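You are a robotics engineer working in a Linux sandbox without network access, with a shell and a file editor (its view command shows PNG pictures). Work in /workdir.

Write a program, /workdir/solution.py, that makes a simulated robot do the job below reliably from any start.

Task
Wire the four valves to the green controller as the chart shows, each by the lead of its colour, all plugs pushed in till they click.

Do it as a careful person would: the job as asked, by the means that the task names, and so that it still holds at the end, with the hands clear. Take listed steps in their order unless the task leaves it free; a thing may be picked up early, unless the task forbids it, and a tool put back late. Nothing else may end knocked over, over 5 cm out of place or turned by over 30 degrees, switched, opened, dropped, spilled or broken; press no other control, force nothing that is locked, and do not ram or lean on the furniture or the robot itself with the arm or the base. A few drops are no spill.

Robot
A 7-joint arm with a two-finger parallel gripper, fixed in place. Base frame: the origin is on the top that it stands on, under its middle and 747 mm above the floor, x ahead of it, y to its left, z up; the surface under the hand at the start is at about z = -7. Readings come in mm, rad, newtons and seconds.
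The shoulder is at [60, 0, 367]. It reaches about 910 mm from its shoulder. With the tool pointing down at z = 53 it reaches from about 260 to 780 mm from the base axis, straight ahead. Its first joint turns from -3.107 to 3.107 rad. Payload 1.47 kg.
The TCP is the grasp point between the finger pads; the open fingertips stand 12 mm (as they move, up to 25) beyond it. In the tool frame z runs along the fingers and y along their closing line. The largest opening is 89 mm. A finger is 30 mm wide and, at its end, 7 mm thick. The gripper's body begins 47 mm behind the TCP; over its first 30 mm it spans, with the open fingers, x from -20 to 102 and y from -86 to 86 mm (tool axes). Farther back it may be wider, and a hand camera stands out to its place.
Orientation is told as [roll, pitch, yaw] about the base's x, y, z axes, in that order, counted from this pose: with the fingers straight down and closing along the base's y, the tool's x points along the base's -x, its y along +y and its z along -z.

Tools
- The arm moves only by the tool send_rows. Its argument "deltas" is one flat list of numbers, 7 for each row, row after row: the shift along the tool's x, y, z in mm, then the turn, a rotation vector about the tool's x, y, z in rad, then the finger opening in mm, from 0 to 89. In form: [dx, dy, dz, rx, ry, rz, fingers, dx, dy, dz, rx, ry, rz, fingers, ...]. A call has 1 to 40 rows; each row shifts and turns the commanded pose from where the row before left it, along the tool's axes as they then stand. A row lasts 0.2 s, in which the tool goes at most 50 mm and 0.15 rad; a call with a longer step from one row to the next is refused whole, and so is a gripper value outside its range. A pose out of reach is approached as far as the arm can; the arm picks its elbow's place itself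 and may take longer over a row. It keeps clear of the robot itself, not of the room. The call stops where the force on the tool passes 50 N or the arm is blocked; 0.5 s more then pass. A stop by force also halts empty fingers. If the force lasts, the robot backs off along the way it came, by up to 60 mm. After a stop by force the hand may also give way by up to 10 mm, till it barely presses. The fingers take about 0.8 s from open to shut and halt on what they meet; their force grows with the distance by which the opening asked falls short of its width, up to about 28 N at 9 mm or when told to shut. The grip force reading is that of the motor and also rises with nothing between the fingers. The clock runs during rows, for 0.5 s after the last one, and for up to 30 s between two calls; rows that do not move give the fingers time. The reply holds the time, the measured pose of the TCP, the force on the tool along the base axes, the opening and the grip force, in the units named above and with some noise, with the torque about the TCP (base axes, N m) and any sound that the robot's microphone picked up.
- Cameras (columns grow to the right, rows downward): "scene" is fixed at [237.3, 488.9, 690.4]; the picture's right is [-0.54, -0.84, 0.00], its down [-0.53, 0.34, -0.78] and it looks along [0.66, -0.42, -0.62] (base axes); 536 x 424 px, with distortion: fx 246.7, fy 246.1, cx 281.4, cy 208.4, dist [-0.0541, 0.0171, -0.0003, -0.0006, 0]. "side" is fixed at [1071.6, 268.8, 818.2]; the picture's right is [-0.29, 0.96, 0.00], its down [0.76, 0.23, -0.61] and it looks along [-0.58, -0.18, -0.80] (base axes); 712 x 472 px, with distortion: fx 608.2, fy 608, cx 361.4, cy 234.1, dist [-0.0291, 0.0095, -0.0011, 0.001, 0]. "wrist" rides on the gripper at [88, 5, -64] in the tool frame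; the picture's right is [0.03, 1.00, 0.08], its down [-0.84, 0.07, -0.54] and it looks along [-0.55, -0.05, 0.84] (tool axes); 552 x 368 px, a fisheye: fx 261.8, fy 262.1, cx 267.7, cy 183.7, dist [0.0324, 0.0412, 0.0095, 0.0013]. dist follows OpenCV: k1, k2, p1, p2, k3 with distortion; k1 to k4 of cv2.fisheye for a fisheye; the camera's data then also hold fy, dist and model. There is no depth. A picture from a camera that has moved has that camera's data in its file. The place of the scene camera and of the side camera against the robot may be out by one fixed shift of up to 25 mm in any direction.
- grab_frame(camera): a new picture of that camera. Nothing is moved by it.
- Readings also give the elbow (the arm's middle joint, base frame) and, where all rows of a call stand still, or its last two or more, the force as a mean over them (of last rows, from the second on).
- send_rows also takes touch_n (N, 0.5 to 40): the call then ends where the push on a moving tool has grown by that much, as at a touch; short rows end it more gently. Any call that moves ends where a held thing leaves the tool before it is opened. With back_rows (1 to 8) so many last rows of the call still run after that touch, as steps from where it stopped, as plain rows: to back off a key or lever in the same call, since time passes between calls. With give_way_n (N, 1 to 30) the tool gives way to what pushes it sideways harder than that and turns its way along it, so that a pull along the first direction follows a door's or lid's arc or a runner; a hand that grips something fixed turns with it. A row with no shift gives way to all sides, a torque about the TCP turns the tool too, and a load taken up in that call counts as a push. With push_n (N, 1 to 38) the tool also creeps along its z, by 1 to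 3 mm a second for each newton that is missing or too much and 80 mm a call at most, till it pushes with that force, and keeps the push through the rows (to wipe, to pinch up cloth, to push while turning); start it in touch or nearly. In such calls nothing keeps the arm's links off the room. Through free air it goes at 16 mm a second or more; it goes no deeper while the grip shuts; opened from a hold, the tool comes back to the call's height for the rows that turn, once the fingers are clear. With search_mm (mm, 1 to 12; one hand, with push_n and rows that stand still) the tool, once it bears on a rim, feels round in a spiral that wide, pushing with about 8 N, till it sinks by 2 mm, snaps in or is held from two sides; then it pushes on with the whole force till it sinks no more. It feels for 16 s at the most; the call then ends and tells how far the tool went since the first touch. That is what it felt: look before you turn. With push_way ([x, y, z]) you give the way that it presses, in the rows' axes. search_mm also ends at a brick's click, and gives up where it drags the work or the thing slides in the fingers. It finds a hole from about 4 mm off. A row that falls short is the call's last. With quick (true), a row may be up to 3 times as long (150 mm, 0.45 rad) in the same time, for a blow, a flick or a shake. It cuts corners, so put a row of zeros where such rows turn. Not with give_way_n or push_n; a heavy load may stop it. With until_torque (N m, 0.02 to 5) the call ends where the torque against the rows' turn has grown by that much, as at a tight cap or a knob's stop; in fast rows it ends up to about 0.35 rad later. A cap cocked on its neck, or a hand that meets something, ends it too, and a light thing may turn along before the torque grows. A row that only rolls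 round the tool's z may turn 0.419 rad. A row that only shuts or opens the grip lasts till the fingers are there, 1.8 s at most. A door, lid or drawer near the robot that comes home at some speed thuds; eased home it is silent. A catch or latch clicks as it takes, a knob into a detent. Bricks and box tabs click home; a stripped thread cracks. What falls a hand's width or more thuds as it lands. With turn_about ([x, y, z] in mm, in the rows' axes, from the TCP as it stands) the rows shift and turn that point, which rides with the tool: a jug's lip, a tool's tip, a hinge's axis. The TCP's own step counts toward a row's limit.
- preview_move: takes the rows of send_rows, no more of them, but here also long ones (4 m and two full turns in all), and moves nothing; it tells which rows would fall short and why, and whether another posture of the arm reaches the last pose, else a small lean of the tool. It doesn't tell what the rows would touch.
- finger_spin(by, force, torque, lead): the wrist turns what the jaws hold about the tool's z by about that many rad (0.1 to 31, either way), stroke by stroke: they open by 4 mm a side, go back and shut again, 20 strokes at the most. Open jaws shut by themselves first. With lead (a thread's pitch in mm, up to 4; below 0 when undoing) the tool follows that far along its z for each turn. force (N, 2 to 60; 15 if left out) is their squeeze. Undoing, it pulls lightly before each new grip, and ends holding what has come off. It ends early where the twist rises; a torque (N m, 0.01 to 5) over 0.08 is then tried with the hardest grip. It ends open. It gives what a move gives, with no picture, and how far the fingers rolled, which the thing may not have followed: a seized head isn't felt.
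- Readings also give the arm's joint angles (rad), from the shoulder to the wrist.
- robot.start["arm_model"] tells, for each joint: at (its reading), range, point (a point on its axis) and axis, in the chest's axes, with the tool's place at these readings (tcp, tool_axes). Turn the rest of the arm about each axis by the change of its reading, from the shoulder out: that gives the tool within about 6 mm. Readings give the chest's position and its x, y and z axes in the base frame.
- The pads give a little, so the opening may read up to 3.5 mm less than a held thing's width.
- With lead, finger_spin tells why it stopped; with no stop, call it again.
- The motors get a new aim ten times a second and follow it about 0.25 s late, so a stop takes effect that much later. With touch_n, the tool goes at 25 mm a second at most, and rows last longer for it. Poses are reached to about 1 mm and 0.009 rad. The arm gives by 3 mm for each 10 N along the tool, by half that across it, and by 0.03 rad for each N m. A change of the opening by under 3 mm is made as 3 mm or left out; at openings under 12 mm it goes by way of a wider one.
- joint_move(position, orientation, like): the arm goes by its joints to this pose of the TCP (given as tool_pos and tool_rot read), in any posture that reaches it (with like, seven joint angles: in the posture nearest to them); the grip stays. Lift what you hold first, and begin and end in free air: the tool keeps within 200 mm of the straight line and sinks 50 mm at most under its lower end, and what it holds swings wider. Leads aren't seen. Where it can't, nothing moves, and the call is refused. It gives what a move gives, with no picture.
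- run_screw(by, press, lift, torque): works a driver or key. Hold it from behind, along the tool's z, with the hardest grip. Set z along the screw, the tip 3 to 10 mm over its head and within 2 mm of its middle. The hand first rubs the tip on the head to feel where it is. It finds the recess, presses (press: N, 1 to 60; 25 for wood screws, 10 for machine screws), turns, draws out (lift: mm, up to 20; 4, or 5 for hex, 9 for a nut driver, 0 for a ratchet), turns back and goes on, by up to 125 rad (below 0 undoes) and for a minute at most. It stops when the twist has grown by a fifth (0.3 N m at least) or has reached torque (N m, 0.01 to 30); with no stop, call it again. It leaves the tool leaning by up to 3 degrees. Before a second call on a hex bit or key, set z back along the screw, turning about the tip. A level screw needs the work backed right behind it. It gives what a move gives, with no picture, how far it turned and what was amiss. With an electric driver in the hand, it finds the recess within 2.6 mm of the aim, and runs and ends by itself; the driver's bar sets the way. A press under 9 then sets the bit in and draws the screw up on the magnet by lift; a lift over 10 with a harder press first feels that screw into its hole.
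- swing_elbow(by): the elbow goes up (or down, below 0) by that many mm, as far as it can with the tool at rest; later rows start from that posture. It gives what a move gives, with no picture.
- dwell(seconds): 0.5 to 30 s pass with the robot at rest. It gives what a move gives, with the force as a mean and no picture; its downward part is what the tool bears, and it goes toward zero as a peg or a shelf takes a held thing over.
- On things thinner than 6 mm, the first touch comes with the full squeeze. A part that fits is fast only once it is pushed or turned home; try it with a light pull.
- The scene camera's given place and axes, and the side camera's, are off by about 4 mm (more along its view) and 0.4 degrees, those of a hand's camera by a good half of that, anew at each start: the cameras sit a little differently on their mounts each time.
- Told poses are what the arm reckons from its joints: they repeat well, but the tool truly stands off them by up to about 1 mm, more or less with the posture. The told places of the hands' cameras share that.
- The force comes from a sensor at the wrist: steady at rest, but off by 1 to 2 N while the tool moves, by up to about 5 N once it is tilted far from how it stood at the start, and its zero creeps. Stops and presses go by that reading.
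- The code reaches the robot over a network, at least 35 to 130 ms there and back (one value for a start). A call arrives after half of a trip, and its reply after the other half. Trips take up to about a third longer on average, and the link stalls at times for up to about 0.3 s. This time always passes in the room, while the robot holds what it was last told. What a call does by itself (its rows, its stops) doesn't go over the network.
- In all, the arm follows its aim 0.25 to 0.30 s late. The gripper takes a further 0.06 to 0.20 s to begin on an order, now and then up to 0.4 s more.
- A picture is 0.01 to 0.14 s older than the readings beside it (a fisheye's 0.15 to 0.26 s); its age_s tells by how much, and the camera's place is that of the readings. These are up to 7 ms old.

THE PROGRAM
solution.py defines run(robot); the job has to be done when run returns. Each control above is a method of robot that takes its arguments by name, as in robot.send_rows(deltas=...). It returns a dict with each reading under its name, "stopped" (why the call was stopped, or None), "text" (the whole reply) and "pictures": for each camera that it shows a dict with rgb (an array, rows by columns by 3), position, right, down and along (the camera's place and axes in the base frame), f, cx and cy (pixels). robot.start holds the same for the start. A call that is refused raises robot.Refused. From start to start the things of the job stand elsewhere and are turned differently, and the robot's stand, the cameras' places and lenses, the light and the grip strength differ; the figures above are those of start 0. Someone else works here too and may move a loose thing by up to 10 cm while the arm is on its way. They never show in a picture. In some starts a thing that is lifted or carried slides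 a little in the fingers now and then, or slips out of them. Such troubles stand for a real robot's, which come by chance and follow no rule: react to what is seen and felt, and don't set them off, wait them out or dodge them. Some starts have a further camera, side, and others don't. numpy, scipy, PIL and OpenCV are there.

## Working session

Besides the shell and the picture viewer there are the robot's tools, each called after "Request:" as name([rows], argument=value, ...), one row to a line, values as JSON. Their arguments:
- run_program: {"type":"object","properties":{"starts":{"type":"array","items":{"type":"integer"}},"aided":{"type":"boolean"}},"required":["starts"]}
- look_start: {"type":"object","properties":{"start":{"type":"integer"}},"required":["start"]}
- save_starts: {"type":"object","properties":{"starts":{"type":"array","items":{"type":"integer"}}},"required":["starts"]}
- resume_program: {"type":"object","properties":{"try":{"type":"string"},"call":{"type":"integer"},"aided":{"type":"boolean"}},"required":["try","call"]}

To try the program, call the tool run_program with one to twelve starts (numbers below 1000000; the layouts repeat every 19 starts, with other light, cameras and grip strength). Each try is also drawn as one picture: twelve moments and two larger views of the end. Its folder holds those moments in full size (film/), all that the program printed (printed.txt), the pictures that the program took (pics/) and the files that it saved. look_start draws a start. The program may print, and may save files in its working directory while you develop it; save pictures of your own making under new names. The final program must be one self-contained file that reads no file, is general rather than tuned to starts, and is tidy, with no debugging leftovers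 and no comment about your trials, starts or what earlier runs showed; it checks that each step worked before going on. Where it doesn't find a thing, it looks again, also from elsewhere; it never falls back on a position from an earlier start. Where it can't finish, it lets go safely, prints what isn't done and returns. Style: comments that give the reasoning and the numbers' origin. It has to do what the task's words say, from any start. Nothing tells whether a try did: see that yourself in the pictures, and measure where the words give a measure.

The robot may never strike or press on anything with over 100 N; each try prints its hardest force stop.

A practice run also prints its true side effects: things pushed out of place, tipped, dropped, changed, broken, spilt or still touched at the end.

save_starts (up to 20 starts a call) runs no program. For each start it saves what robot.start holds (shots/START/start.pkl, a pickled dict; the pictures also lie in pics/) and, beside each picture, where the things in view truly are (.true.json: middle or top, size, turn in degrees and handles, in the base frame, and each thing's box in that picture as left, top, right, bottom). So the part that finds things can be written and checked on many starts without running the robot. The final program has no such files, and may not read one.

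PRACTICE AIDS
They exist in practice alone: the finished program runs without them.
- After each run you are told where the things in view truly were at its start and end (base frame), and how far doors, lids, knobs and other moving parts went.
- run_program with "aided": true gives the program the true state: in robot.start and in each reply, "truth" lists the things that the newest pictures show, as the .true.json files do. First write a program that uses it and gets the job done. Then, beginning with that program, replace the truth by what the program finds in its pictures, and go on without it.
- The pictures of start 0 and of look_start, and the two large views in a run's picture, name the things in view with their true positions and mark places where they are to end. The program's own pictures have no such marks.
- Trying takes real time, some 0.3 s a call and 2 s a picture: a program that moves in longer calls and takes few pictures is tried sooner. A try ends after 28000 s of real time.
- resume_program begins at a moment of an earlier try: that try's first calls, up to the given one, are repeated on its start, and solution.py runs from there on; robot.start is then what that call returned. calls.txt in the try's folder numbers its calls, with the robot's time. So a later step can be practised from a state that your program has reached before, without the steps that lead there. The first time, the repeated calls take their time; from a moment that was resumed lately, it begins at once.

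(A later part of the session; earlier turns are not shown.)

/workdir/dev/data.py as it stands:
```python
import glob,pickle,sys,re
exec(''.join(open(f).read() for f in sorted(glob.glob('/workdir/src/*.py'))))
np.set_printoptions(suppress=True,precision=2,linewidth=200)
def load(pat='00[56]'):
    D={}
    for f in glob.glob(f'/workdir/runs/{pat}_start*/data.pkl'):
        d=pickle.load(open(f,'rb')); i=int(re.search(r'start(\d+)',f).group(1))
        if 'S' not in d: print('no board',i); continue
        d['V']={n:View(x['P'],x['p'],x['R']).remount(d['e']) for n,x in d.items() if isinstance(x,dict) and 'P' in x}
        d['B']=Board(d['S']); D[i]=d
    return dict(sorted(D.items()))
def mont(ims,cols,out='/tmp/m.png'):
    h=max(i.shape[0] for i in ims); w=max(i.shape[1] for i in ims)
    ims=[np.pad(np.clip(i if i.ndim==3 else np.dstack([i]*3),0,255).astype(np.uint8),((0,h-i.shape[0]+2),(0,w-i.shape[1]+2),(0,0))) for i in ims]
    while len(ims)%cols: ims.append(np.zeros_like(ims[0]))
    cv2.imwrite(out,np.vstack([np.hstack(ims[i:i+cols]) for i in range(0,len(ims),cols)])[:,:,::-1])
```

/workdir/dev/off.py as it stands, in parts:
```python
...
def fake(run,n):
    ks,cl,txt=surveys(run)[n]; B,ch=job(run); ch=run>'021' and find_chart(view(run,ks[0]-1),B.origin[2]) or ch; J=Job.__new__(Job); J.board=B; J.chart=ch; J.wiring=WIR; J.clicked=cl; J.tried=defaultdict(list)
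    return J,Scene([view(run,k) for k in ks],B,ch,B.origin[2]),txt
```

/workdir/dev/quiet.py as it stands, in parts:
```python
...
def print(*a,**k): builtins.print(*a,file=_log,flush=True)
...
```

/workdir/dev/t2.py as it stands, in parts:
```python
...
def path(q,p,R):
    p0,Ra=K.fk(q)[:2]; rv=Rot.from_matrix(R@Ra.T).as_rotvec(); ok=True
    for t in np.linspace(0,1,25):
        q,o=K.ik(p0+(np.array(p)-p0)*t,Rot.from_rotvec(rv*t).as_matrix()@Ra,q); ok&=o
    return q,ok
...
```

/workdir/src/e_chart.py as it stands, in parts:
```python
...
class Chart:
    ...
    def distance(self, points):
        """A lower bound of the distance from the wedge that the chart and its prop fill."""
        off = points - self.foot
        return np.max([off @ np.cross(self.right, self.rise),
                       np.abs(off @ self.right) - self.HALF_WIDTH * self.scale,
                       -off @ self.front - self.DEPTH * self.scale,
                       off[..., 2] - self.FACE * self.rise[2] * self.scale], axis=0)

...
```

```bash
cd /workdir && cat dev/troubles.sh; dev/troubles.sh 030_start66; cat runs/030_start66/log.txt | cut -c1-220 | head -120; cat dev/plot.py; cat dev/debug.py
```

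```text
#!/bin/bash
# troubles.sh RUN: the touch stops that ended a round
python3 - $1 <<'P'
import re,sys
d='/workdir/runs/'+sys.argv[1]; L=open(d+'/log.txt').read().split('SURVEY call ')[1:]; T={int(l.split()[0]):l for l in open(d+'/trace.txt') if l[0].isdigit()}
for n,(a,b) in enumerate(zip(L,L[1:])):
    if 'did not get through' in a:
        print(n,[re.sub(' +',' ',l)[:70] for l in a.splitlines() if l.startswith(('plug in','  closed'))])
        for k in range(int(a.split()[0]),int(b.split()[0])):
            if 'stopped' in T.get(k,''): print('   ',re.sub(r' q \[[^]]*\]| +',' ',T[k]).replace('the force on the tool changed by as much as was asked','T')[:105])
P
9 [' closed [656. 100. -8.] [1. 0.] 16 1 0.3 3.1']
    598 1078.4 [655.9 100.4 16.8] [1. 0.] F [0.1 0. 0.5] w 16.1  stopped in row 13: T; the commanded pose now
    603 1091.1 [717.5 49.1 40.2] [10. 1.] F [-0.76 6.9 3.28] w 3.1  stopped in row 3: T; the commanded pose n
12 [' closed [619. 32. -8.] [ 9. 25.] 16 1 0.2 3.1']
    704 1290.8 [621.5 32.2 20.8] [ 9. 25.] F [-0.1 0.3 0.5] w 16.1  stopped in row 14: T; the commanded pose 
    708 1299.4 [666. 25.2 70.8] [ 5. 20.] F [-1.7 2.9 0.6] w 3.1  stopped in row 2: T; the commanded pose now
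13 [' closed [620. 31. -8.] [ 6. 25.] 16 1 0.1 3.1']
    738 1357.8 [623.6 31. 20.8] [ 6. 25.] F [ 0.2 0.5 -0.1] w 16.1  stopped in row 14: T; the commanded pose 
    743 1368.7 [604.9 -4.5 43.9] [ 2. 13.] F [1.83 7.01 2.41] w 3.1  stopped in row 4: T; the commanded pose 
14 [' closed [625. 27. -5.] [ 7. 25.] 26 1 -4.3 3.1']
    777 1439.8 [683.9 28.9 72. ] [-0. 15.] F [-1.7 1.9 0.3] w 3.1  stopped in row 3: T; the commanded pose no
17 [' closed [355. 61. -2.] [-79. 0.] 26 1 -2.9 3.1']
    904 1694.0 [411. 0.2 55.6] [-150. 0.] F [-2.8 4.9 1.6] w 3.1  stopped in row 2: T; the commanded pose now
SURVEY call 28 t 37.6 []
    [v10 call 33]
    [v11 call 36]
    [v12 call 39]
    [v13 call 42]
    [v14 call 45]
    [v15 call 49]
    [v16 call 52]
    [v17 call 55]
    [v18 call 58]
  loose {'r': [(690, 98, -1, -8), (190, -9, -1, 178)], 'y': [(831, 145, -1, 10), (296, 64, -1, -173)], 'g': [(796, 87, -1, 14), (255, -46, -1, -168)], 'b': [(715, 17, -1, 25), (193, -150, -1, -170)]}
lay? yellow 5 True
plug in green 2 [255. -46.  -1.] [262. -45.  -8.] [192.  57.] 26 -1
  approach [262. -45.  -8.] [192.  57.] 26 -1
    [v19 call 65]
  closed [262. -45.  -8.] [193.  57.] 26 -1 0.0 13.7
    [v20 call 74]
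  in hand [-0.55  0.   -0.84] 13.7 centre [-4.64  0.   30.24]
    [v21 call 83]
  in hand [-0.14  0.   -0.22] 13.7 centre [-4.78  0.   30.03]
   push [ 0.69 -0.51  8.78] [-0.75  0.05  1.22] 13.7 
   push [ 0.69 -0.41  8.28] [-0.91 -0.33  2.86] 13.7 
   push [ 0.89 -0.21  7.68] [-1.59 -0.52  5.13] 13.7 
   push [ 0.89 -0.11  6.88] [-2.31 -0.85  7.43] 13.7 
   push [ 0.79 -0.11  6.48] [-1.67 -0.85 10.09] 13.7 
   push [0.79 0.09 5.58] [-1.8  -0.78 11.72] 13.7 
   push [0.69 0.09 5.18] [-1.45 -1.04 14.45] 13.7 
   push [0.59 0.19 4.68] [-1.73 -1.38 16.82] 13.7 
   push [0.79 0.29 4.18] [-2.05 -1.69 19.21] 13.7 
   push [ 0.79 -0.01  1.98] [-0.95 -0.37 17.36] 13.7 
   push [ 0.69 -0.11  0.98] [-0.18 -1.01 16.91] 13.7 heard: snap
   push [ 0.69  0.09 -0.12] [-1.13  0.01 19.16] 13.7 
  -> home
SURVEY call 101 t 168.9 [2]
    [v22 call 106]
    [v23 call 109]
    [v24 call 112]
    [v25 call 115]
    [v26 call 118]
    [v27 call 122]
    [v28 call 125]
    [v29 call 128]
    [v30 call 131]
  loose {'r': [(690, 98, -2, -8), (190, -8, -1, 177)], 'y': [(831, 145, -2, 10), (296, 64, -2, -173)], 'g': [(806, 87, -2, 11)], 'b': [(716, 17, -2, 25), (192, -150, -2, -171)]}
plug in green 6 [806.  87.  -2.] [799.  86.  -8.] [11. 57.] 26 1
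  approach [799.  86.  -8.] [11. 57.] 26 1
    [v31 call 138]
  closed [799.  86.  -8.] [ 9. 57.] 26 1 0.2 13.9
    [v32 call 147]
  in hand [-0.27  0.   -0.43] 13.9 centre [-4.78  0.   30.35]
    [v33 call 156]
  in hand [-0.    0.   -0.01] 13.7 centre [-4.79  0.   30.35]
   push [ 0.07 -0.22  9.06] [ 0.6  -0.26  1.17] 13.7 
   push [0.17 0.08 7.86] [ 0.19 -0.6   2.71] 13.7 
   push [0.17 0.08 7.56] [-0.44 -0.75  4.05] 13.7 
   push [0.17 0.08 7.06] [ 0.2  -0.73  5.14] 13.7 
   push [0.17 0.18 6.76] [-0.26 -1.01  6.68] 13.7 
   push [-0.03  0.08  5.96] [-0.87 -1.36  8.24] 13.7 
   push [-0.03  0.18  5.46] [-1.57 -1.46  9.69] 13.7 
   push [0.17 0.28 4.96] [-2.5  -1.66 11.83] 13.7 
   push [-0.03  0.28  4.76] [-1.71 -1.27 13.  ] 13.7 
   push [ 0.27 -0.02  0.96] [-1.01 -0.51 11.08] 13.7 heard: snap
   push [ 0.27 -0.02  0.46] [-1.04 -0.42 11.16] 13.7 
  -> home
SURVEY call 174 t 299.7 [2, 6]
    [v34 call 179]
    [v35 call 182]
    [v36 call 185]
    [v37 call 188]
    [v38 call 191]
    [v39 call 195]
    [v40 call 198]
    [v41 call 201]
    [v42 call 204]
  loose {'r': [(690, 97, 0, -5), (190, -9, -2, 178)], 'y': [(831, 145, -1, 9), (295, 64, -2, -172)], 'g': [], 'b': [(716, 17, -2, 25), (193, -150, -2, -171)]}
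lay? yellow 5 True
lay? yellow 18 False
lay? yellow 19 False
  approach [343.  71.  -8.] [191.   0.] 16 -1
    [v43 call 211]
  closed [343.  71.  -8.] [191.   0.] 16 -1 0.4 3.1
laid out [315.  17.  -2.]
SURVEY call 223 t 389.8 [2, 6]
    [v44 call 228]
    [v45 call 231]
    [v46 call 234]
    [v47 call 237]
    [v48 call 240]
    [v49 call 244]
    [v50 call 247]
    [v51 call 250]
    [v52 call 253]
  loose {'r': [(692, 98, 0, -3), (190, -8, -1, 178)], 'y': [(838, 147, -2, 7), (315, 14, -2, -172)], 'g': [], 'b': [(715, 17, -2, 25), (193, -150, -2, -170)]}
plug in yellow 0 [315.  14.  -2.] [322.  15.  -8.] [188.  57.] 26 -1
  approach [322.  15.  -8.] [188.  57.] 26 -1
    [v53 call 260]
  closed [322.  15.  -8.] [188.  57.] 26 -1 -0.0 13.7
    [v54 call 269]
  in hand [-0.27  0.   -0.43] 13.7 centre [-4.51  0.   30.4 ]
    [v55 call 278]
  in hand [-0.27  0.   -0.43] 13.7 centre [-4.78  0.   29.97]
   push [ 0.47 -0.72  8.49] [ 0.41 -0.65  0.15] 13.7 
   push [ 0.67 -0.62  7.99] [ 0.4  -0.58  0.76] 13.7 
   push [ 0.57 -0.72  6.19] [ 0.09 -0.32  2.57] 13.7 
   push [ 0.47 -0.62  5.19] [-0.02 -0.48  4.34] 13.7 
   push [ 0.67 -0.62  4.09] [-0.49 -0.9   7.03] 13.7 
   push [ 0.47 -0.52  3.39] [-0.74 -1.24  8.29] 13.7 
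   push [ 0.37 -0.32  1.99] [-0.59 -1.59  8.53] 13.7 
   push [ 0.67 -0.32  0.49] [-0.97 -1.69  8.6 ] 13.7 heard: snap
   push [ 0.47 -0.02 -0.51] [-1.45 -1.92 10.68] 13.7 
  -> home
SURVEY call 293 t 523.1 [0, 2, 6]
    [v56 call 298]
    [v57 call 301]
    [v58 call 304]
    [v59 call 307]
    [v60 call 310]
    [v61 call 314]
    [v62 call 317]
    [v63 call 320]
from off import *
COL=dict(red=(255,60,60),yellow=(255,220,0),green=(0,220,80),blue=(80,140,255))
def plot(sc,extra=(),s=.62):
    B=sc.board; im=np.zeros((int(640*s),int(840*s),3),np.uint8)
    top=lambda l:(int((l[0]+420)*s),int((80-l[1])*s)); side=lambda l:(int((l[0]+420)*s),int((630-l[2])*s))
    for lo,hi in B.PARTS*B.scale:
        for f in (top,side): cv2.rectangle(im,f(lo),f(hi),(90,90,90))
    ch=sc.chart; cv2.line(im,top(B.local(ch.foot-ch.right*200*ch.scale)),top(B.local(ch.foot+ch.right*200*ch.scale)),(200,200,200))
    for c in COLOURS:
        for l in B.local(sc.cords[c]):
            for f in (top,side): cv2.circle(im,f(l),0,COL[c])
        for p in sc.loose[c]: cv2.arrowedLine(im,top(B.local(p.middle-12*p.way)),top(B.local(p.middle+21*p.way)),COL[c],2,tipLength=.4)
    for p in extra:
        for f in (top,side): cv2.circle(im,f(B.local(p)),3,(255,255,255))
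    return im
if __name__=='__main__':
    ims=[]
    for a in sys.argv[2:]:
        r,ns=a.split(':')
        for n in ns.split(','):
            J,sc,txt=fake(r,int(n)); m=re.search(r'approach \[([^\]]*)\]',txt)
            im=plot(sc,[np.array(m.group(1).split(),float)] if m else []); cv2.putText(im,f'{r[9:]}:{n}',(3,12),0,.4,(255,255,255)); ims.append(im)
    mont(ims,int(sys.argv[1]))

_n=[0]; _calls=open('trace.txt','w')
_read0=Arm._read
def _read(self,reply,way=()):
    _read0(self,reply,way)
    builtins.print(_n[0],reply.get('time_s'),self.place,np.degrees([self.pose.heading,self.pose.lean]).round(),'F',self.force,'w',self.width,'q',np.array(reply['joint angles']),reply.get('stopped'),self.heard,file=_calls,flush=True)
    if self.heard and 'snap' not in self.heard: print('  HEARD',self.heard)
Arm._read=_read
class _R:
    def __init__(s,r): s.r=r; s.start=r.start; s.Refused=r.Refused; s.last=None
    def __getattr__(s,k):
        def f(**a):
            _n[0]+=1; o=getattr(s.r,k)(**a)
            if k=='grab_frame': s.last=o
            if k=='preview_move': builtins.print(_n[0],'preview',o['text'][:200],file=_calls,flush=True)
            return o
        return f
_look0=Arm.look; _k=[0]
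def _look(self):
    v=_look0(self); o=self.robot.last; _k[0]+=1; v.k=_k[0]
    P=dict(o['pictures']['wrist']); P['rgb']=np.asarray(P['rgb'],np.uint8)
    pickle.dump(dict(P=P,R=self.axes,p=self.place,e=self.mount_error,truth=o.get('truth'),call=_n[0]),open(f'v{_k[0]:03d}.pkl','wb'))
    s=''
    for t in o.get('truth') or []:
        l=(np.array(t['centre'])-self.place)@self.axes if 'centre' in t else None
        if t['name'].endswith('plug') and np.linalg.norm(l)<55: s+=f" true {t['name']} {l.round(1)} tilt {t.get('tilt')}"
    if self.opening<80 or _k[0]>9: print(f'    [v{_k[0]} call {_n[0]}]'+s)
    return v
Arm.look=_look
_sv=Job.survey
def _survey(self,*a):
    pickle.dump(dict(S=self.board.sockets,e=self.arm.mount_error,chart=self.chart.__dict__,wiring=self.wiring),open('job.pkl','wb'))
    print('SURVEY call',_n[0],'t',self.arm.reply['time_s'],sorted(self.clicked)); sc=_sv(self,*a)
    print('  loose',{c[0]:[(*p.middle.round().astype(int).tolist(),round(np.degrees(heading_of(p.way)))) for p in P] for c,P in sc.loose.items()})
    return sc
Job.survey=_survey
def _wrap(cls,name,pre=None,post=None):
    f=getattr(cls,name)
    def g(self,*a,**k):
        if pre: pre(self,*a,**k)
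        r=f(self,*a,**k)
        if post: post(self,r,*a,**k)
        return r
    setattr(cls,name,g)
_g=lambda g:f'{g.corner.round()} {np.degrees([g.heading,g.lean]).round()} {g.opening:.0f} {g.side}'
_wrap(Job,'plug_in',lambda s,sc,p,g,i:print('plug in',p.colour,i,p.middle.round(),_g(g)))
_wrap(Job,'lay_out',lambda s,sc,h,o,ch:print('lay?',h[0].plug.colour if h else None,len(h),ch),lambda s,r,*a:r and print('laid out',s.tried[a[1][0].plug.colour][-1].round()))
_wrap(Job,'approach',lambda s,g:print('  approach',_g(g)))
_wrap(Job,'close_on',None,lambda s,r,sc,g:print('  closed',_g(g),round(s.arm.place[2]-.8-g.pose.place[2],1),s.arm.width))
_wrap(Job,'push_chart',None,lambda s,r,p,o,b:print('free: push',round(b),r,'F' if o@s.chart.front>.5 else 'E'))
_chp=cord_hides_pin
def cord_hides_pin(*a):
    r=_chp(*a)
    if r: print('free: HOOKED')
    return r
_wrap(Job,'as_seen',None,lambda s,r,h,v:print('  in hand',r.middle-h.middle,s.arm.width,'centre',r.middle+4.5*s.board.scale*r.way))
_wrap(Job,'press_by_shoulder',lambda s,*a:print('  shoulder'))
_wrap(Job,'press_again',lambda s,i:print('press again',i))
_wrap(Job,'plugs_seen',None,lambda s,r:print('FILLED',np.array([r[i] for i in range(8)])))
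_wrap(Job,'pin_is_caught',None,lambda s,r:print('free: caught',r,'call',_n[0]))
_wrap(Job,'follow_chart',lambda s:setattr(s,'_c',s.chart),lambda s,r:np.linalg.norm(s.chart.foot-s._c.foot)>4 and print('free: chart',(s.chart.foot-s._c.foot).round(),round(np.degrees(heading_of(s.chart.front)))))
_pr=[None]
_wrap(Job,'press',lambda s,goal,gripped:_pr.__setitem__(0,(goal,s.arm.force)),lambda s,r,*a,**k:(_pr.__setitem__(0,None),print('  ->',r)))
_wrap(Arm,'nudge',None,lambda s,r,sh:_pr[0] and sh[2]<0 and print('   push',s.place-_pr[0][0],s.force-_pr[0][1],s.width,s.heard))
_run0=run
def run(robot):
    try: _run0(_R(robot))
    except Exception:
        import traceback; print(traceback.format_exc())
```

```bash
cd /workdir && grep -v -e '\[v' -e ' push ' -e 'in hand' runs/030_start66/log.txt | cut -c1-200 | sed -n '20,120p'; cd dev; python3 plot.py 3 030_start66:8,9,10,12,13,17
```

```text
  closed [343.  71.  -8.] [191.   0.] 16 -1 0.4 3.1
laid out [315.  17.  -2.]
SURVEY call 223 t 389.8 [2, 6]
  loose {'r': [(692, 98, 0, -3), (190, -8, -1, 178)], 'y': [(838, 147, -2, 7), (315, 14, -2, -172)], 'g': [], 'b': [(715, 17, -2, 25), (193, -150, -2, -170)]}
plug in yellow 0 [315.  14.  -2.] [322.  15.  -8.] [188.  57.] 26 -1
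  approach [322.  15.  -8.] [188.  57.] 26 -1
  closed [322.  15.  -8.] [188.  57.] 26 -1 -0.0 13.7
  -> home
SURVEY call 293 t 523.1 [0, 2, 6]
  loose {'r': [(693, 99, -2, -1), (190, -8, -2, 177)], 'y': [(658, 58, -2, -1)], 'g': [], 'b': [(715, 17, -2, 25), (193, -150, -2, -170)]}
lay? yellow 5 True
plug in yellow 3 [658.  58.  -2.] [649.  58.  -8.] [-1. 50.] 26 1
  approach [649.  58.  -8.] [-1. 50.] 26 1
  closed [650.  58.  -8.] [-1. 50.] 26 1 -0.2 13.7
  -> home
SURVEY call 364 t 651.2 [0, 2, 3, 6]
  loose {'r': [(694, 100, -2, -2), (190, -8, -1, 178)], 'y': [], 'g': [], 'b': [(716, 17, -2, 25), (193, -150, 0, -169)]}
lay? blue 5 True
lay? blue 18 False
  approach [418. -52.  -9.] [192.  25.] 16 1
  closed [418. -52.  -9.] [192.  25.] 16 1 0.2 2.4
laid out [274. -90.  -2.]
SURVEY call 413 t 747.6 [0, 2, 3, 6]
  loose {'r': [(695, 100, -2, -2), (190, -8, -2, 178)], 'y': [], 'g': [], 'b': [(720, -19, -2, -53), (280, -104, -2, -110)]}
lay? blue 5 True
  approach [303. -60.  -8.] [223.  50.] 16 -1
  closed [303. -60.  -8.] [223.  50.] 16 -1 0.3 2.9
laid out [401. -33.  -2.]
SURVEY call 448 t 819.3 [0, 2, 3, 6]
  loose {'r': [(695, 99, -1, 1), (190, -8, -2, 178)], 'y': [], 'g': [], 'b': [(766, -20, -2, -30), (360, -72, -2, -89)]}
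plug in blue 7 [766. -20.  -2.] [758. -15.  -8.] [-30.  50.] 26 1
  approach [758. -15.  -8.] [-30.  50.] 26 1
  closed [757. -14.  -8.] [-31.  50.] 26 1 0.0 13.7
  -> home
SURVEY call 513 t 930.9 [0, 2, 3, 6, 7]
  loose {'r': [(695, 100, 2, -1), (191, -8, -2, 178)], 'y': [], 'g': [], 'b': [(386, -41, -2, -147)]}
plug in blue 4 [386. -41.  -2.] [392. -37.  -8.] [213.  57.] 26 -1
  approach [392. -37.  -8.] [213.  57.] 26 -1
  closed [392. -37.  -8.] [215.  57.] 26 -1 0.2 13.7
  -> home
SURVEY call 571 t 1036.8 [0, 2, 3, 4, 6, 7]
  loose {'r': [(695, 100, -2, -2), (190, -8, -2, 178)], 'y': [], 'g': [], 'b': []}
lay? red 19 False
  approach [656. 100.  -8.] [1. 0.] 16 1
  closed [656. 100.  -8.] [1. 0.] 16 1 0.3 3.1
Looking again: the hand did not get through (stopped in row 3: the force on the tool changed by as much as was asked; the commanded pose now lies on the row's line, as far along as the tool got).
SURVEY call 607 t 1110.3 [0, 2, 3, 4, 6, 7]
  loose {'r': [(699, 103, -2, 11), (204, 0, -2, 175)], 'y': [], 'g': [], 'b': []}
lay? red 19 False
  approach [663.  94.  -8.] [16.  0.] 16 1
  closed [663.  94.  -8.] [16.  0.] 16 1 0.4 3.6
laid out [637.  14.  -2.]
SURVEY call 643 t 1177.5 [0, 2, 3, 4, 6, 7]
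  loose {'r': [(665, 46, -1, 18), (169, 9, -2, 146)], 'y': [], 'g': [], 'b': []}
lay? red 18 False
  approach [211. -18.  -8.] [184.  40.] 37 -1
  closed [211. -18.  -8.] [184.  40.] 37 -1 -0.5 2.9
laid out [280. -28.  -2.]
SURVEY call 678 t 1248.2 [0, 2, 3, 4, 6, 7]
  loose {'r': [(665, 45, 0, 17), (307, 31, 1, -5)], 'y': [], 'g': [], 'b': []}
lay? red 18 False
  approach [619.  32.  -8.] [ 9. 25.] 16 1
  closed [619.  32.  -8.] [ 9. 25.] 16 1 0.2 3.1
Looking again: the hand did not get through (stopped in row 2: the force on the tool changed by as much as was asked; the commanded pose now lies on the row's line, as far along as the tool got).
SURVEY call 712 t 1315.1 [0, 2, 3, 4, 6, 7]
  loose {'r': [(669, 39, -2, 11), (266, -33, -2, -73)], 'y': [], 'g': [], 'b': []}
lay? red 17 False
  approach [620.  31.  -8.] [ 6. 25.] 16 1
  closed [620.  31.  -8.] [ 6. 25.] 16 1 0.1 3.1
Looking again: the hand did not get through (stopped in row 4: the force on the tool changed by as much as was asked; the commanded pose now lies on the row's line, as far along as the tool got).
SURVEY call 747 t 1385.9 [0, 2, 3, 4, 6, 7]
  loose {'r': [(670, 37, -2, 16), (268, -32, -2, -77)], 'y': [], 'g': [], 'b': []}
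lay? red 18 False
  approach [625.  27.  -5.] [ 7. 25.] 26 1
  closed [625.  27.  -5.] [ 7. 25.] 26 1 -4.3 3.1
Looking again: the hand did not get through (stopped in row 3: the force on the tool changed by as much as was asked; the commanded pose now lies on the row's line, as far along as the tool got).
SURVEY call 781 t 1456.6 [0, 2, 3, 4, 6, 7]
  loose {'r': [(673, 33, -1, 9), (289, -23, -1, -59)], 'y': [], 'g': [], 'b': []}
lay? red 17 False
  approach [625.  25.  -3.] [ 5. 25.] 26 1
  closed [625.  25.  -3.] [ 5. 25.] 26 1 -2.8 2.9
laid out [754.  48.  -2.]
SURVEY call 816 t 1528.2 [0, 2, 3, 4, 6, 7]
  loose {'r': [(758, 42, -1, 14), (335, -12, -1, -102)], 'y': [], 'g': [], 'b': []}
plug in red 5 [758.  42.  -1.] [751.  41.  -7.] [14. 53.] 26 1
  approach [751.  41.  -7.] [14. 53.] 26 1
  closed [752.  41.  -7.] [15. 53.] 26 1 -2.1 13.7
  -> home
SURVEY call 873 t 1635.2 [0, 2, 3, 4, 5, 6, 7]
  loose {'r': [(353, -8, -1, -102)], 'y': [], 'g': [], 'b': []}
lay? red 4 False
  approach [355.  61.  -2.] [-79.   0.] 26 1
  closed [355.  61.  -2.] [-79.   0.] 26 1 -2.9 3.1
Looking again: the hand did not get through (stopped in row 2: the force on the tool changed by as much as was asked; the commanded pose now lies on the row's line, as far along as the tool got).
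SURVEY call 908 t 1713.9 [0, 2, 3, 4, 5, 6, 7]
  loose {'r': [(356, -12, 0, -87)], 'y': [], 'g': [], 'b': []}
plug in red 1 [356. -12.  -0.] [355.  -0.  -6.] [-87.  36.] 26 1
  approach [355.  -0.  -6.] [-87.  36.] 26 1
  closed [355.  -0.  -6.] [-86.  36.] 26 1 -2.7 13.9
  -> home
FILLED [1. 1. 1. 1. 1. 1. 1. 1.]
```

View /tmp/m.png

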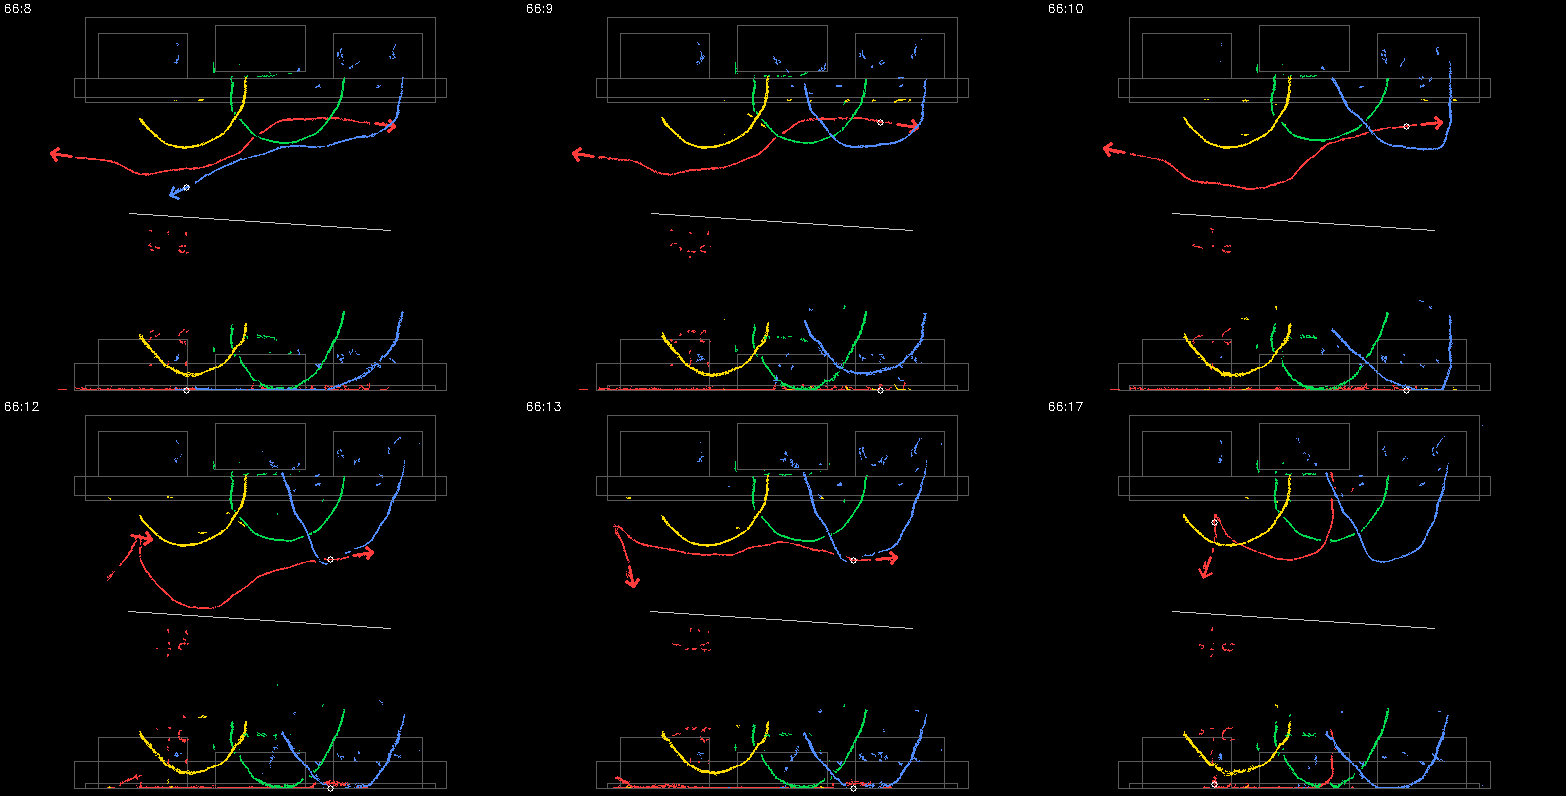

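```bash
cd /workdir/dev && cat off.py && ls ../runs | tail -30 && cat > /tmp/c.py <<'E'
from off import *
import glob,os
for r in ['030_start66','030_start175','030_start194','029_start156','029_start137','030_start44','029_start69','029_start71']:
    if not os.path.exists('/workdir/runs/'+r): continue
    J,sc,txt=fake(r,0)
    print(r,{c[0]:(int(np.sum(sc.chart.distance(p)<5)),int(np.sum((sc.chart.distance(p)<5)&(p[:,2]<sc.table+12)))) for c,p in sc.cords.items()})
E
PYTHONPATH=. python3 /tmp/c.py; python3 plot.py 2 030_start175:0 030_start194:0
```

```text
from data import *
def raw(run,k): return pickle.load(open(f'/workdir/runs/{run}/v{k:03d}.pkl','rb'))
def view(run,k):
    d=raw(run,k); v=View(d['P'],d['p'],d['R']).remount(d['e']); v.d=d; return v
def job(run):
    j=pickle.load(open(f'/workdir/runs/{run}/job.pkl','rb')); ch=Chart(0,0,0,1,0); ch.__dict__.update(j['chart']); return Board(j['S']),ch
def scene(run,k,n=4):
    return Scene([view(run,k+i) for i in range(n)],*job(run))
def last(run): return len(glob.glob(f'/workdir/runs/{run}/v*.pkl'))
if __name__=='__main__':
    ims=[]
    for a in sys.argv[3:]:
        r,ks=a.split(':')
        for k in ks.split(','):
            k=int(k); k=k if k>0 else last(r)+k
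            im=cv2.resize(raw(r,k)['P']['rgb'],None,fx=float(sys.argv[2]),fy=float(sys.argv[2]),interpolation=cv2.INTER_AREA); cv2.putText(im,f'{r[4:]}:{k}',(3,14),0,.5,(255,255,0)); ims.append(im)
    mont(ims,int(sys.argv[1]))
def surveys(run):
    """(first view, number of survey views, clicked, text of round)"""
    L=open(f'/workdir/runs/{run}/log.txt').read(); out=[]
    for blk in L.split('SURVEY')[1:]:
        ks=[int(k) for k in re.findall(r'\[v(\d+)',blk.split('loose')[0])]
        ks=[k for n,k in enumerate(ks) if len(ks)%4==0 or not 4<=n<4+len(ks)%4] if run<'021' else ks[len(ks)%4 or 4:] if run<'027' else [k for k in ks if -raw(run,k)['R'][2,2]>.7]
        out.append((ks,set(eval(blk.splitlines()[0].split(' ',5)[5])),blk[blk.find('loose'):]))
    return out
WIR={'green':[2,6],'yellow':[0,3],'blue':[4,7],'red':[1,5]}
def fake(run,n):
    ks,cl,txt=surveys(run)[n]; B,ch=job(run); ch=run>'021' and find_chart(view(run,ks[0]-1),B.origin[2]) or ch; J=Job.__new__(Job); J.board=B; J.chart=ch; J.wiring=WIR; J.clicked=cl; J.tried=defaultdict(list)
    return J,Scene([view(run,k) for k in ks],B,ch,B.origin[2]),txt
017_start23
018_start23
019_start23
020_start23
021_start41
021_start42
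021_start46
021_start49
022_start42
023_start42
024_start42
025_start43
025_start47
025_start51
025_start61
025_start68
025_start80
026_start118
026_start50
026_start52
026_start99
028_start31
029_start137
029_start156
029_start69
029_start71
030_start175
030_start194
030_start44
030_start66Traceback (most recent call last):
  File "/tmp/c.py", line 1, in <module>
    from off import *
  File "/workdir/dev/off.py", line 1, in <module>
    from data import *
  File "/workdir/dev/data.py", line 2, in <module>
    exec(''.join(open(f).read() for f in sorted(glob.glob('/workdir/src/*.py'))))
    ~~~~^^^^^^^^^^^^^^^^^^^^^^^^^^^^^^^^^^^^^^^^^^^^^^^^^^^^^^^^^^^^^^^^^^^^^^^^^
  File "<string>", line 14, in <module>
ModuleNotFoundError: No module named 'cv2'
```

View /tmp/m.png

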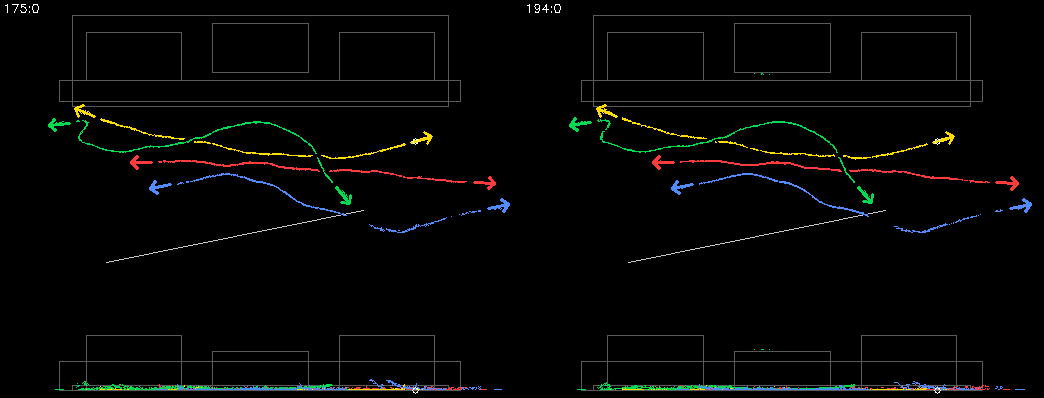

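```bash
cd /workdir/dev && cp /tmp/c.py c_tmp.py && python3 c_tmp.py; for r in 030_start175 030_start194; do echo == $r; grep -v -e '\[v' -e '  push ' -e 'in hand' -e approach -e closed ../runs/$r/log.txt | sed 's/: the force on the tool.*//' | cut -c1-170 | head -64; done
```

```text
030_start66 {'r': (263, 0), 'y': (0, 0), 'g': (0, 0), 'b': (56, 56)}
030_start175 {'r': (0, 0), 'y': (0, 0), 'g': (0, 0), 'b': (30, 30)}
030_start194 {'r': (0, 0), 'y': (0, 0), 'g': (0, 0), 'b': (41, 41)}
029_start156 {'r': (0, 0), 'y': (0, 0), 'g': (0, 0), 'b': (34, 34)}
029_start137 {'r': (0, 0), 'y': (0, 0), 'g': (0, 0), 'b': (32, 32)}
030_start44 {'r': (0, 0), 'y': (0, 0), 'g': (0, 0), 'b': (475, 475)}
029_start69 {'r': (0, 0), 'y': (0, 0), 'g': (0, 0), 'b': (0, 0)}
029_start71 {'r': (0, 0), 'y': (0, 0), 'g': (0, 0), 'b': (0, 0)}
== 030_start175
SURVEY call 28 t 37.9 []
  loose {'r': [(306, -46, 0, 177), (848, -106, 0, -6)], 'y': [(750, -33, 0, 14), (219, 38, 1, 152)], 'g': [(621, -111, 0, -54), (177, 23, 1, -176)], 'b': [(335, -86, 0, -
plug in yellow 3 [750. -33.   0.] [744. -35.  -7.] [14. 57.] 27 1
  -> home
SURVEY call 87 t 146.8 [3]
  loose {'r': [(306, -46, 0, 177), (848, -106, 0, -5)], 'y': [(233, 23, 1, 158)], 'g': [(641, -135, 0, -30), (163, 26, 0, -174)], 'b': [(335, -86, 0, -173), (868, -146, 0
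lay? yellow 4 True
laid out [261. -82.   0.]
SURVEY call 122 t 213.9 [3]
  loose {'r': [(306, -46, 0, 178), (848, -106, 0, -5)], 'y': [(262, -83, 1, -178)], 'g': [(642, -134, 0, -31), (163, 26, 0, -175)], 'b': [(335, -87, 0, -175), (868, -146,
plug in yellow 0 [262. -83.   1.] [269. -83.  -7.] [182.  57.] 27 -1
  -> home
SURVEY call 178 t 320.2 [0, 3]
  loose {'r': [(306, -46, 0, 177), (848, -106, 0, -6)], 'y': [], 'g': [(642, -134, 0, -31), (160, 27, 3, -179)], 'b': [(335, -86, 0, -173), (868, -146, 0, 7)]}
lay? green 3 True
laid out [261. -82.   0.]
SURVEY call 214 t 393.0 [0, 3]
  loose {'r': [(306, -46, 0, 178), (848, -106, 0, -6)], 'y': [], 'g': [(259, -83, 0, 116), (643, -124, 0, -37)], 'b': [(335, -86, 0, -173), (868, -146, 0, 7)]}
plug in red 5 [ 848. -106.    0.] [ 842. -106.   -7.] [-6. 57.] 27 1
  -> home
SURVEY call 276 t 508.8 [0, 3, 5]
  loose {'r': [(271, -44, 0, 174)], 'y': [], 'g': [(259, -82, 0, 115), (646, -124, 0, -34)], 'b': [(335, -86, 0, -174), (868, -146, 0, 8)]}
lay? red 6 True
laid out [303. -44.   0.]
SURVEY call 311 t 572.0 [0, 3, 5]
  loose {'r': [(303, -44, 2, 175)], 'y': [], 'g': [(258, -83, 0, 115), (646, -124, 0, -34)], 'b': [(335, -86, 0, -174), (868, -146, 0, 8)]}
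lay? red 5 True
plug in red 1 [303. -44.   2.] [309. -45.  -5.] [175.  50.] 27 -1
  -> home
SURVEY call 368 t 679.5 [0, 1, 3, 5]
  loose {'r': [], 'y': [], 'g': [(259, -83, 0, 116), (647, -124, 0, -33)], 'b': [(335, -86, 0, -174), (868, -146, 0, 7)]}
plug in blue 4 [335. -86.   0.] [343. -85.  -7.] [186.  50.] 27 -1
  -> on the rim
  -> home
SURVEY call 439 t 804.1 [0, 1, 3, 4, 5]
free: chart [-64.  53.   0.] 118
free: push 70 True F
free: chart [ 34. -37.   0.] 108
free: push 53 True F
free: chart [ 16. -31.   0.] 102
  loose {'r': [], 'y': [], 'g': [(641, -85, 1, 37), (226, -55, 0, 116)], 'b': [(794, -160, 0, 29)]}
plug in green 2 [226. -55.   0.] [231. -65.  -7.] [116.  43.] 27 -1
  -> home
SURVEY call 572 t 1037.0 [0, 1, 2, 3, 4, 5]
  loose {'r': [], 'y': [], 'g': [(640, -131, 0, -11)], 'b': [(794, -160, 0, 28)]}
lay? green 5 True
laid out [663. -62.   0.]
SURVEY call 607 t 1107.5 [0, 1, 2, 3, 4, 5]
  loose {'r': [], 'y': [], 'g': [(664, -71, 0, -7)], 'b': [(795, -161, 0, 18)]}
plug in green 6 [664. -71.   0.] [658. -71.  -7.] [-7. 57.] 27 1
  -> home
SURVEY call 669 t 1220.5 [0, 1, 2, 3, 4, 5, 6]
  loose {'r': [], 'y': [], 'g': [], 'b': [(794, -161, 0, 18)]}
lay? blue 8 False
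lay? blue 3 True
lay? blue 8 False
lay? blue 10 False
laid out [ 487. -100.    0.]
SURVEY call 704 t 1292.1 [0, 1, 2, 3, 4, 5, 6]
free: chart [-120.   35.    0.] 107
Looking again: the hand did not get through (stopped in row 15: the arm was blocked (forearm on something outside); the commanded pose is now the measured one).
SURVEY call 711 t 1306.8 [0, 1, 2, 3, 4, 5, 6]
Looking again: the hand did not get through (stopped in row 15: the arm was blocked (forearm on something outside); the commanded pose is now the measured one).
SURVEY call 718 t 1322.5 [0, 1, 2, 3, 4, 5, 6]
== 030_start194
SURVEY call 28 t 37.3 []
  loose {'r': [(849, -106, 0, -6), (306, -45, 0, 177)], 'y': [(750, -33, 0, 13), (218, 38, 1, 154)], 'g': [(621, -111, 0, -53), (176, 24, 0, -175)], 'b': [(335, -85, 0, -
plug in yellow 3 [750. -33.   0.] [744. -34.  -7.] [13. 57.] 27 1
  -> home
SURVEY call 86 t 142.4 [3]
  loose {'r': [(849, -106, 0, -6), (306, -45, 0, 177)], 'y': [(230, 24, 0, 159)], 'g': [(639, -134, 0, -29), (162, 26, 0, -175)], 'b': [(869, -146, 0, 8), (335, -85, 0, -
lay? yellow 5 True
laid out [262. -81.   0.]
SURVEY call 121 t 207.9 [3]
  loose {'r': [(849, -106, 0, -5), (306, -45, 0, 178)], 'y': [(263, -82, 0, -178)], 'g': [(641, -134, 0, -31), (162, 26, 0, -175)], 'b': [(335, -86, 0, -175), (868, -146,
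plug in yellow 0 [263. -82.   0.] [268. -82.  -7.] [182.  57.] 27 -1
  -> on the rim
  -> home
SURVEY call 185 t 322.2 [0, 3]
  loose {'r': [(849, -106, 0, -5), (307, -45, 2, 177)], 'y': [], 'g': [(641, -134, 0, -31), (162, 26, 0, -175)], 'b': [(868, -146, 0, 6), (335, -85, 0, -173)]}
lay? green 2 True
plug in red 5 [ 849. -106.    0.] [ 843. -105.   -7.] [-5. 57.] 27 -1
  -> home
SURVEY call 245 t 433.7 [0, 3, 5]
  loose {'r': [(310, -40, 0, 166)], 'y': [], 'g': [(643, -134, 0, -34), (162, 26, 0, -176)], 'b': [(335, -85, 0, -173), (868, -146, 0, 8)]}
lay? red 5 True
lay? red 16 False
laid out [472. -33.   0.]
SURVEY call 281 t 504.9 [0, 3, 5]
  loose {'r': [(467, -45, 1, -179)], 'y': [], 'g': [(645, -134, 0, -28), (162, 26, 0, -174)], 'b': [(335, -85, 0, -173), (869, -146, 0, 7)]}
lay? red 5 True
laid out [263. -61.   0.]
SURVEY call 316 t 577.2 [0, 3, 5]
  loose {'r': [(265, -60, 1, -178)], 'y': [], 'g': [(645, -134, 1, -28), (162, 26, 1, -175)], 'b': [(869, -146, 1, 7), (335, -85, 1, -173)]}
plug in red 1 [265. -60.   1.] [271. -60.  -7.] [182.  57.] 22 -1
  -> home
SURVEY call 376 t 682.7 [0, 1, 3, 5]
  loose {'r': [], 'y': [], 'g': [(645, -134, 0, -28), (161, 26, 1, -176)], 'b': [(335, -85, 0, -173), (869, -146, 0, 7)]}
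lay? green 2 True
lay? green 2 False
laid out [264. -41.   0.]
SURVEY call 411 t 751.6 [0, 1, 3, 5]
  loose {'r': [], 'y': [], 'g': [(654, -111, 0, 15), (288, -37, 0, 89)], 'b': [(869, -146, 0, 7), (334, -85, 0, -173)]}
plug in blue 4 [334. -85.   0.] [340. -84.  -7.] [187.  57.] 27 -1
  -> home
SURVEY call 472 t 859.8 [0, 1, 3, 4, 5]
free: chart [-70.  53.   0.] 118
free: push 70 True F
free: chart [ 32. -37.   0.] 108
free: push 54 True F
free: chart [ 20. -34.   0.] 100
  loose {'r': [], 'y': [], 'g': [(613, -32, 3, 64), (252, -23, 2, 109)], 'b': [(802, -174, 0, 18)]}
plug in green 2 [252. -23.   2.] [254. -28.  -4.] [109.  48.] 27 -1
  -> home
SURVEY call 603 t 1082.8 [0, 1, 2, 3, 4, 5]
  loose {'r': [], 'y': [], 'g': [(650, -65, 0, 29)], 'b': [(802, -173, 0, 18)]}
lay? green 5 True
laid out [663. -62.   0.]
SURVEY call 638 t 1146.0 [0, 1, 2, 3, 4, 5]
  loose {'r': [], 'y': [], 'g': [(673, -64, 0, 19)], 'b': [(802, -173, 0, 17)]}
plug in green 6 [673. -64.   0.] [665. -67.  -7.] [19. 50.] 27 -1
  -> on the rim
  -> home
SURVEY call 711 t 1265.8 [0, 1, 2, 3, 4, 5, 6]
  loose {'r': [], 'y': [], 'g': [], 'b': [(802, -173, 0, 18)]}
lay? blue 15 False
laid out [ 715. -120.    0.]
SURVEY call 746 t 1335.4 [0, 1, 2, 3, 4, 5, 6]
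free: chart [-42.  96.   0.] 113
```

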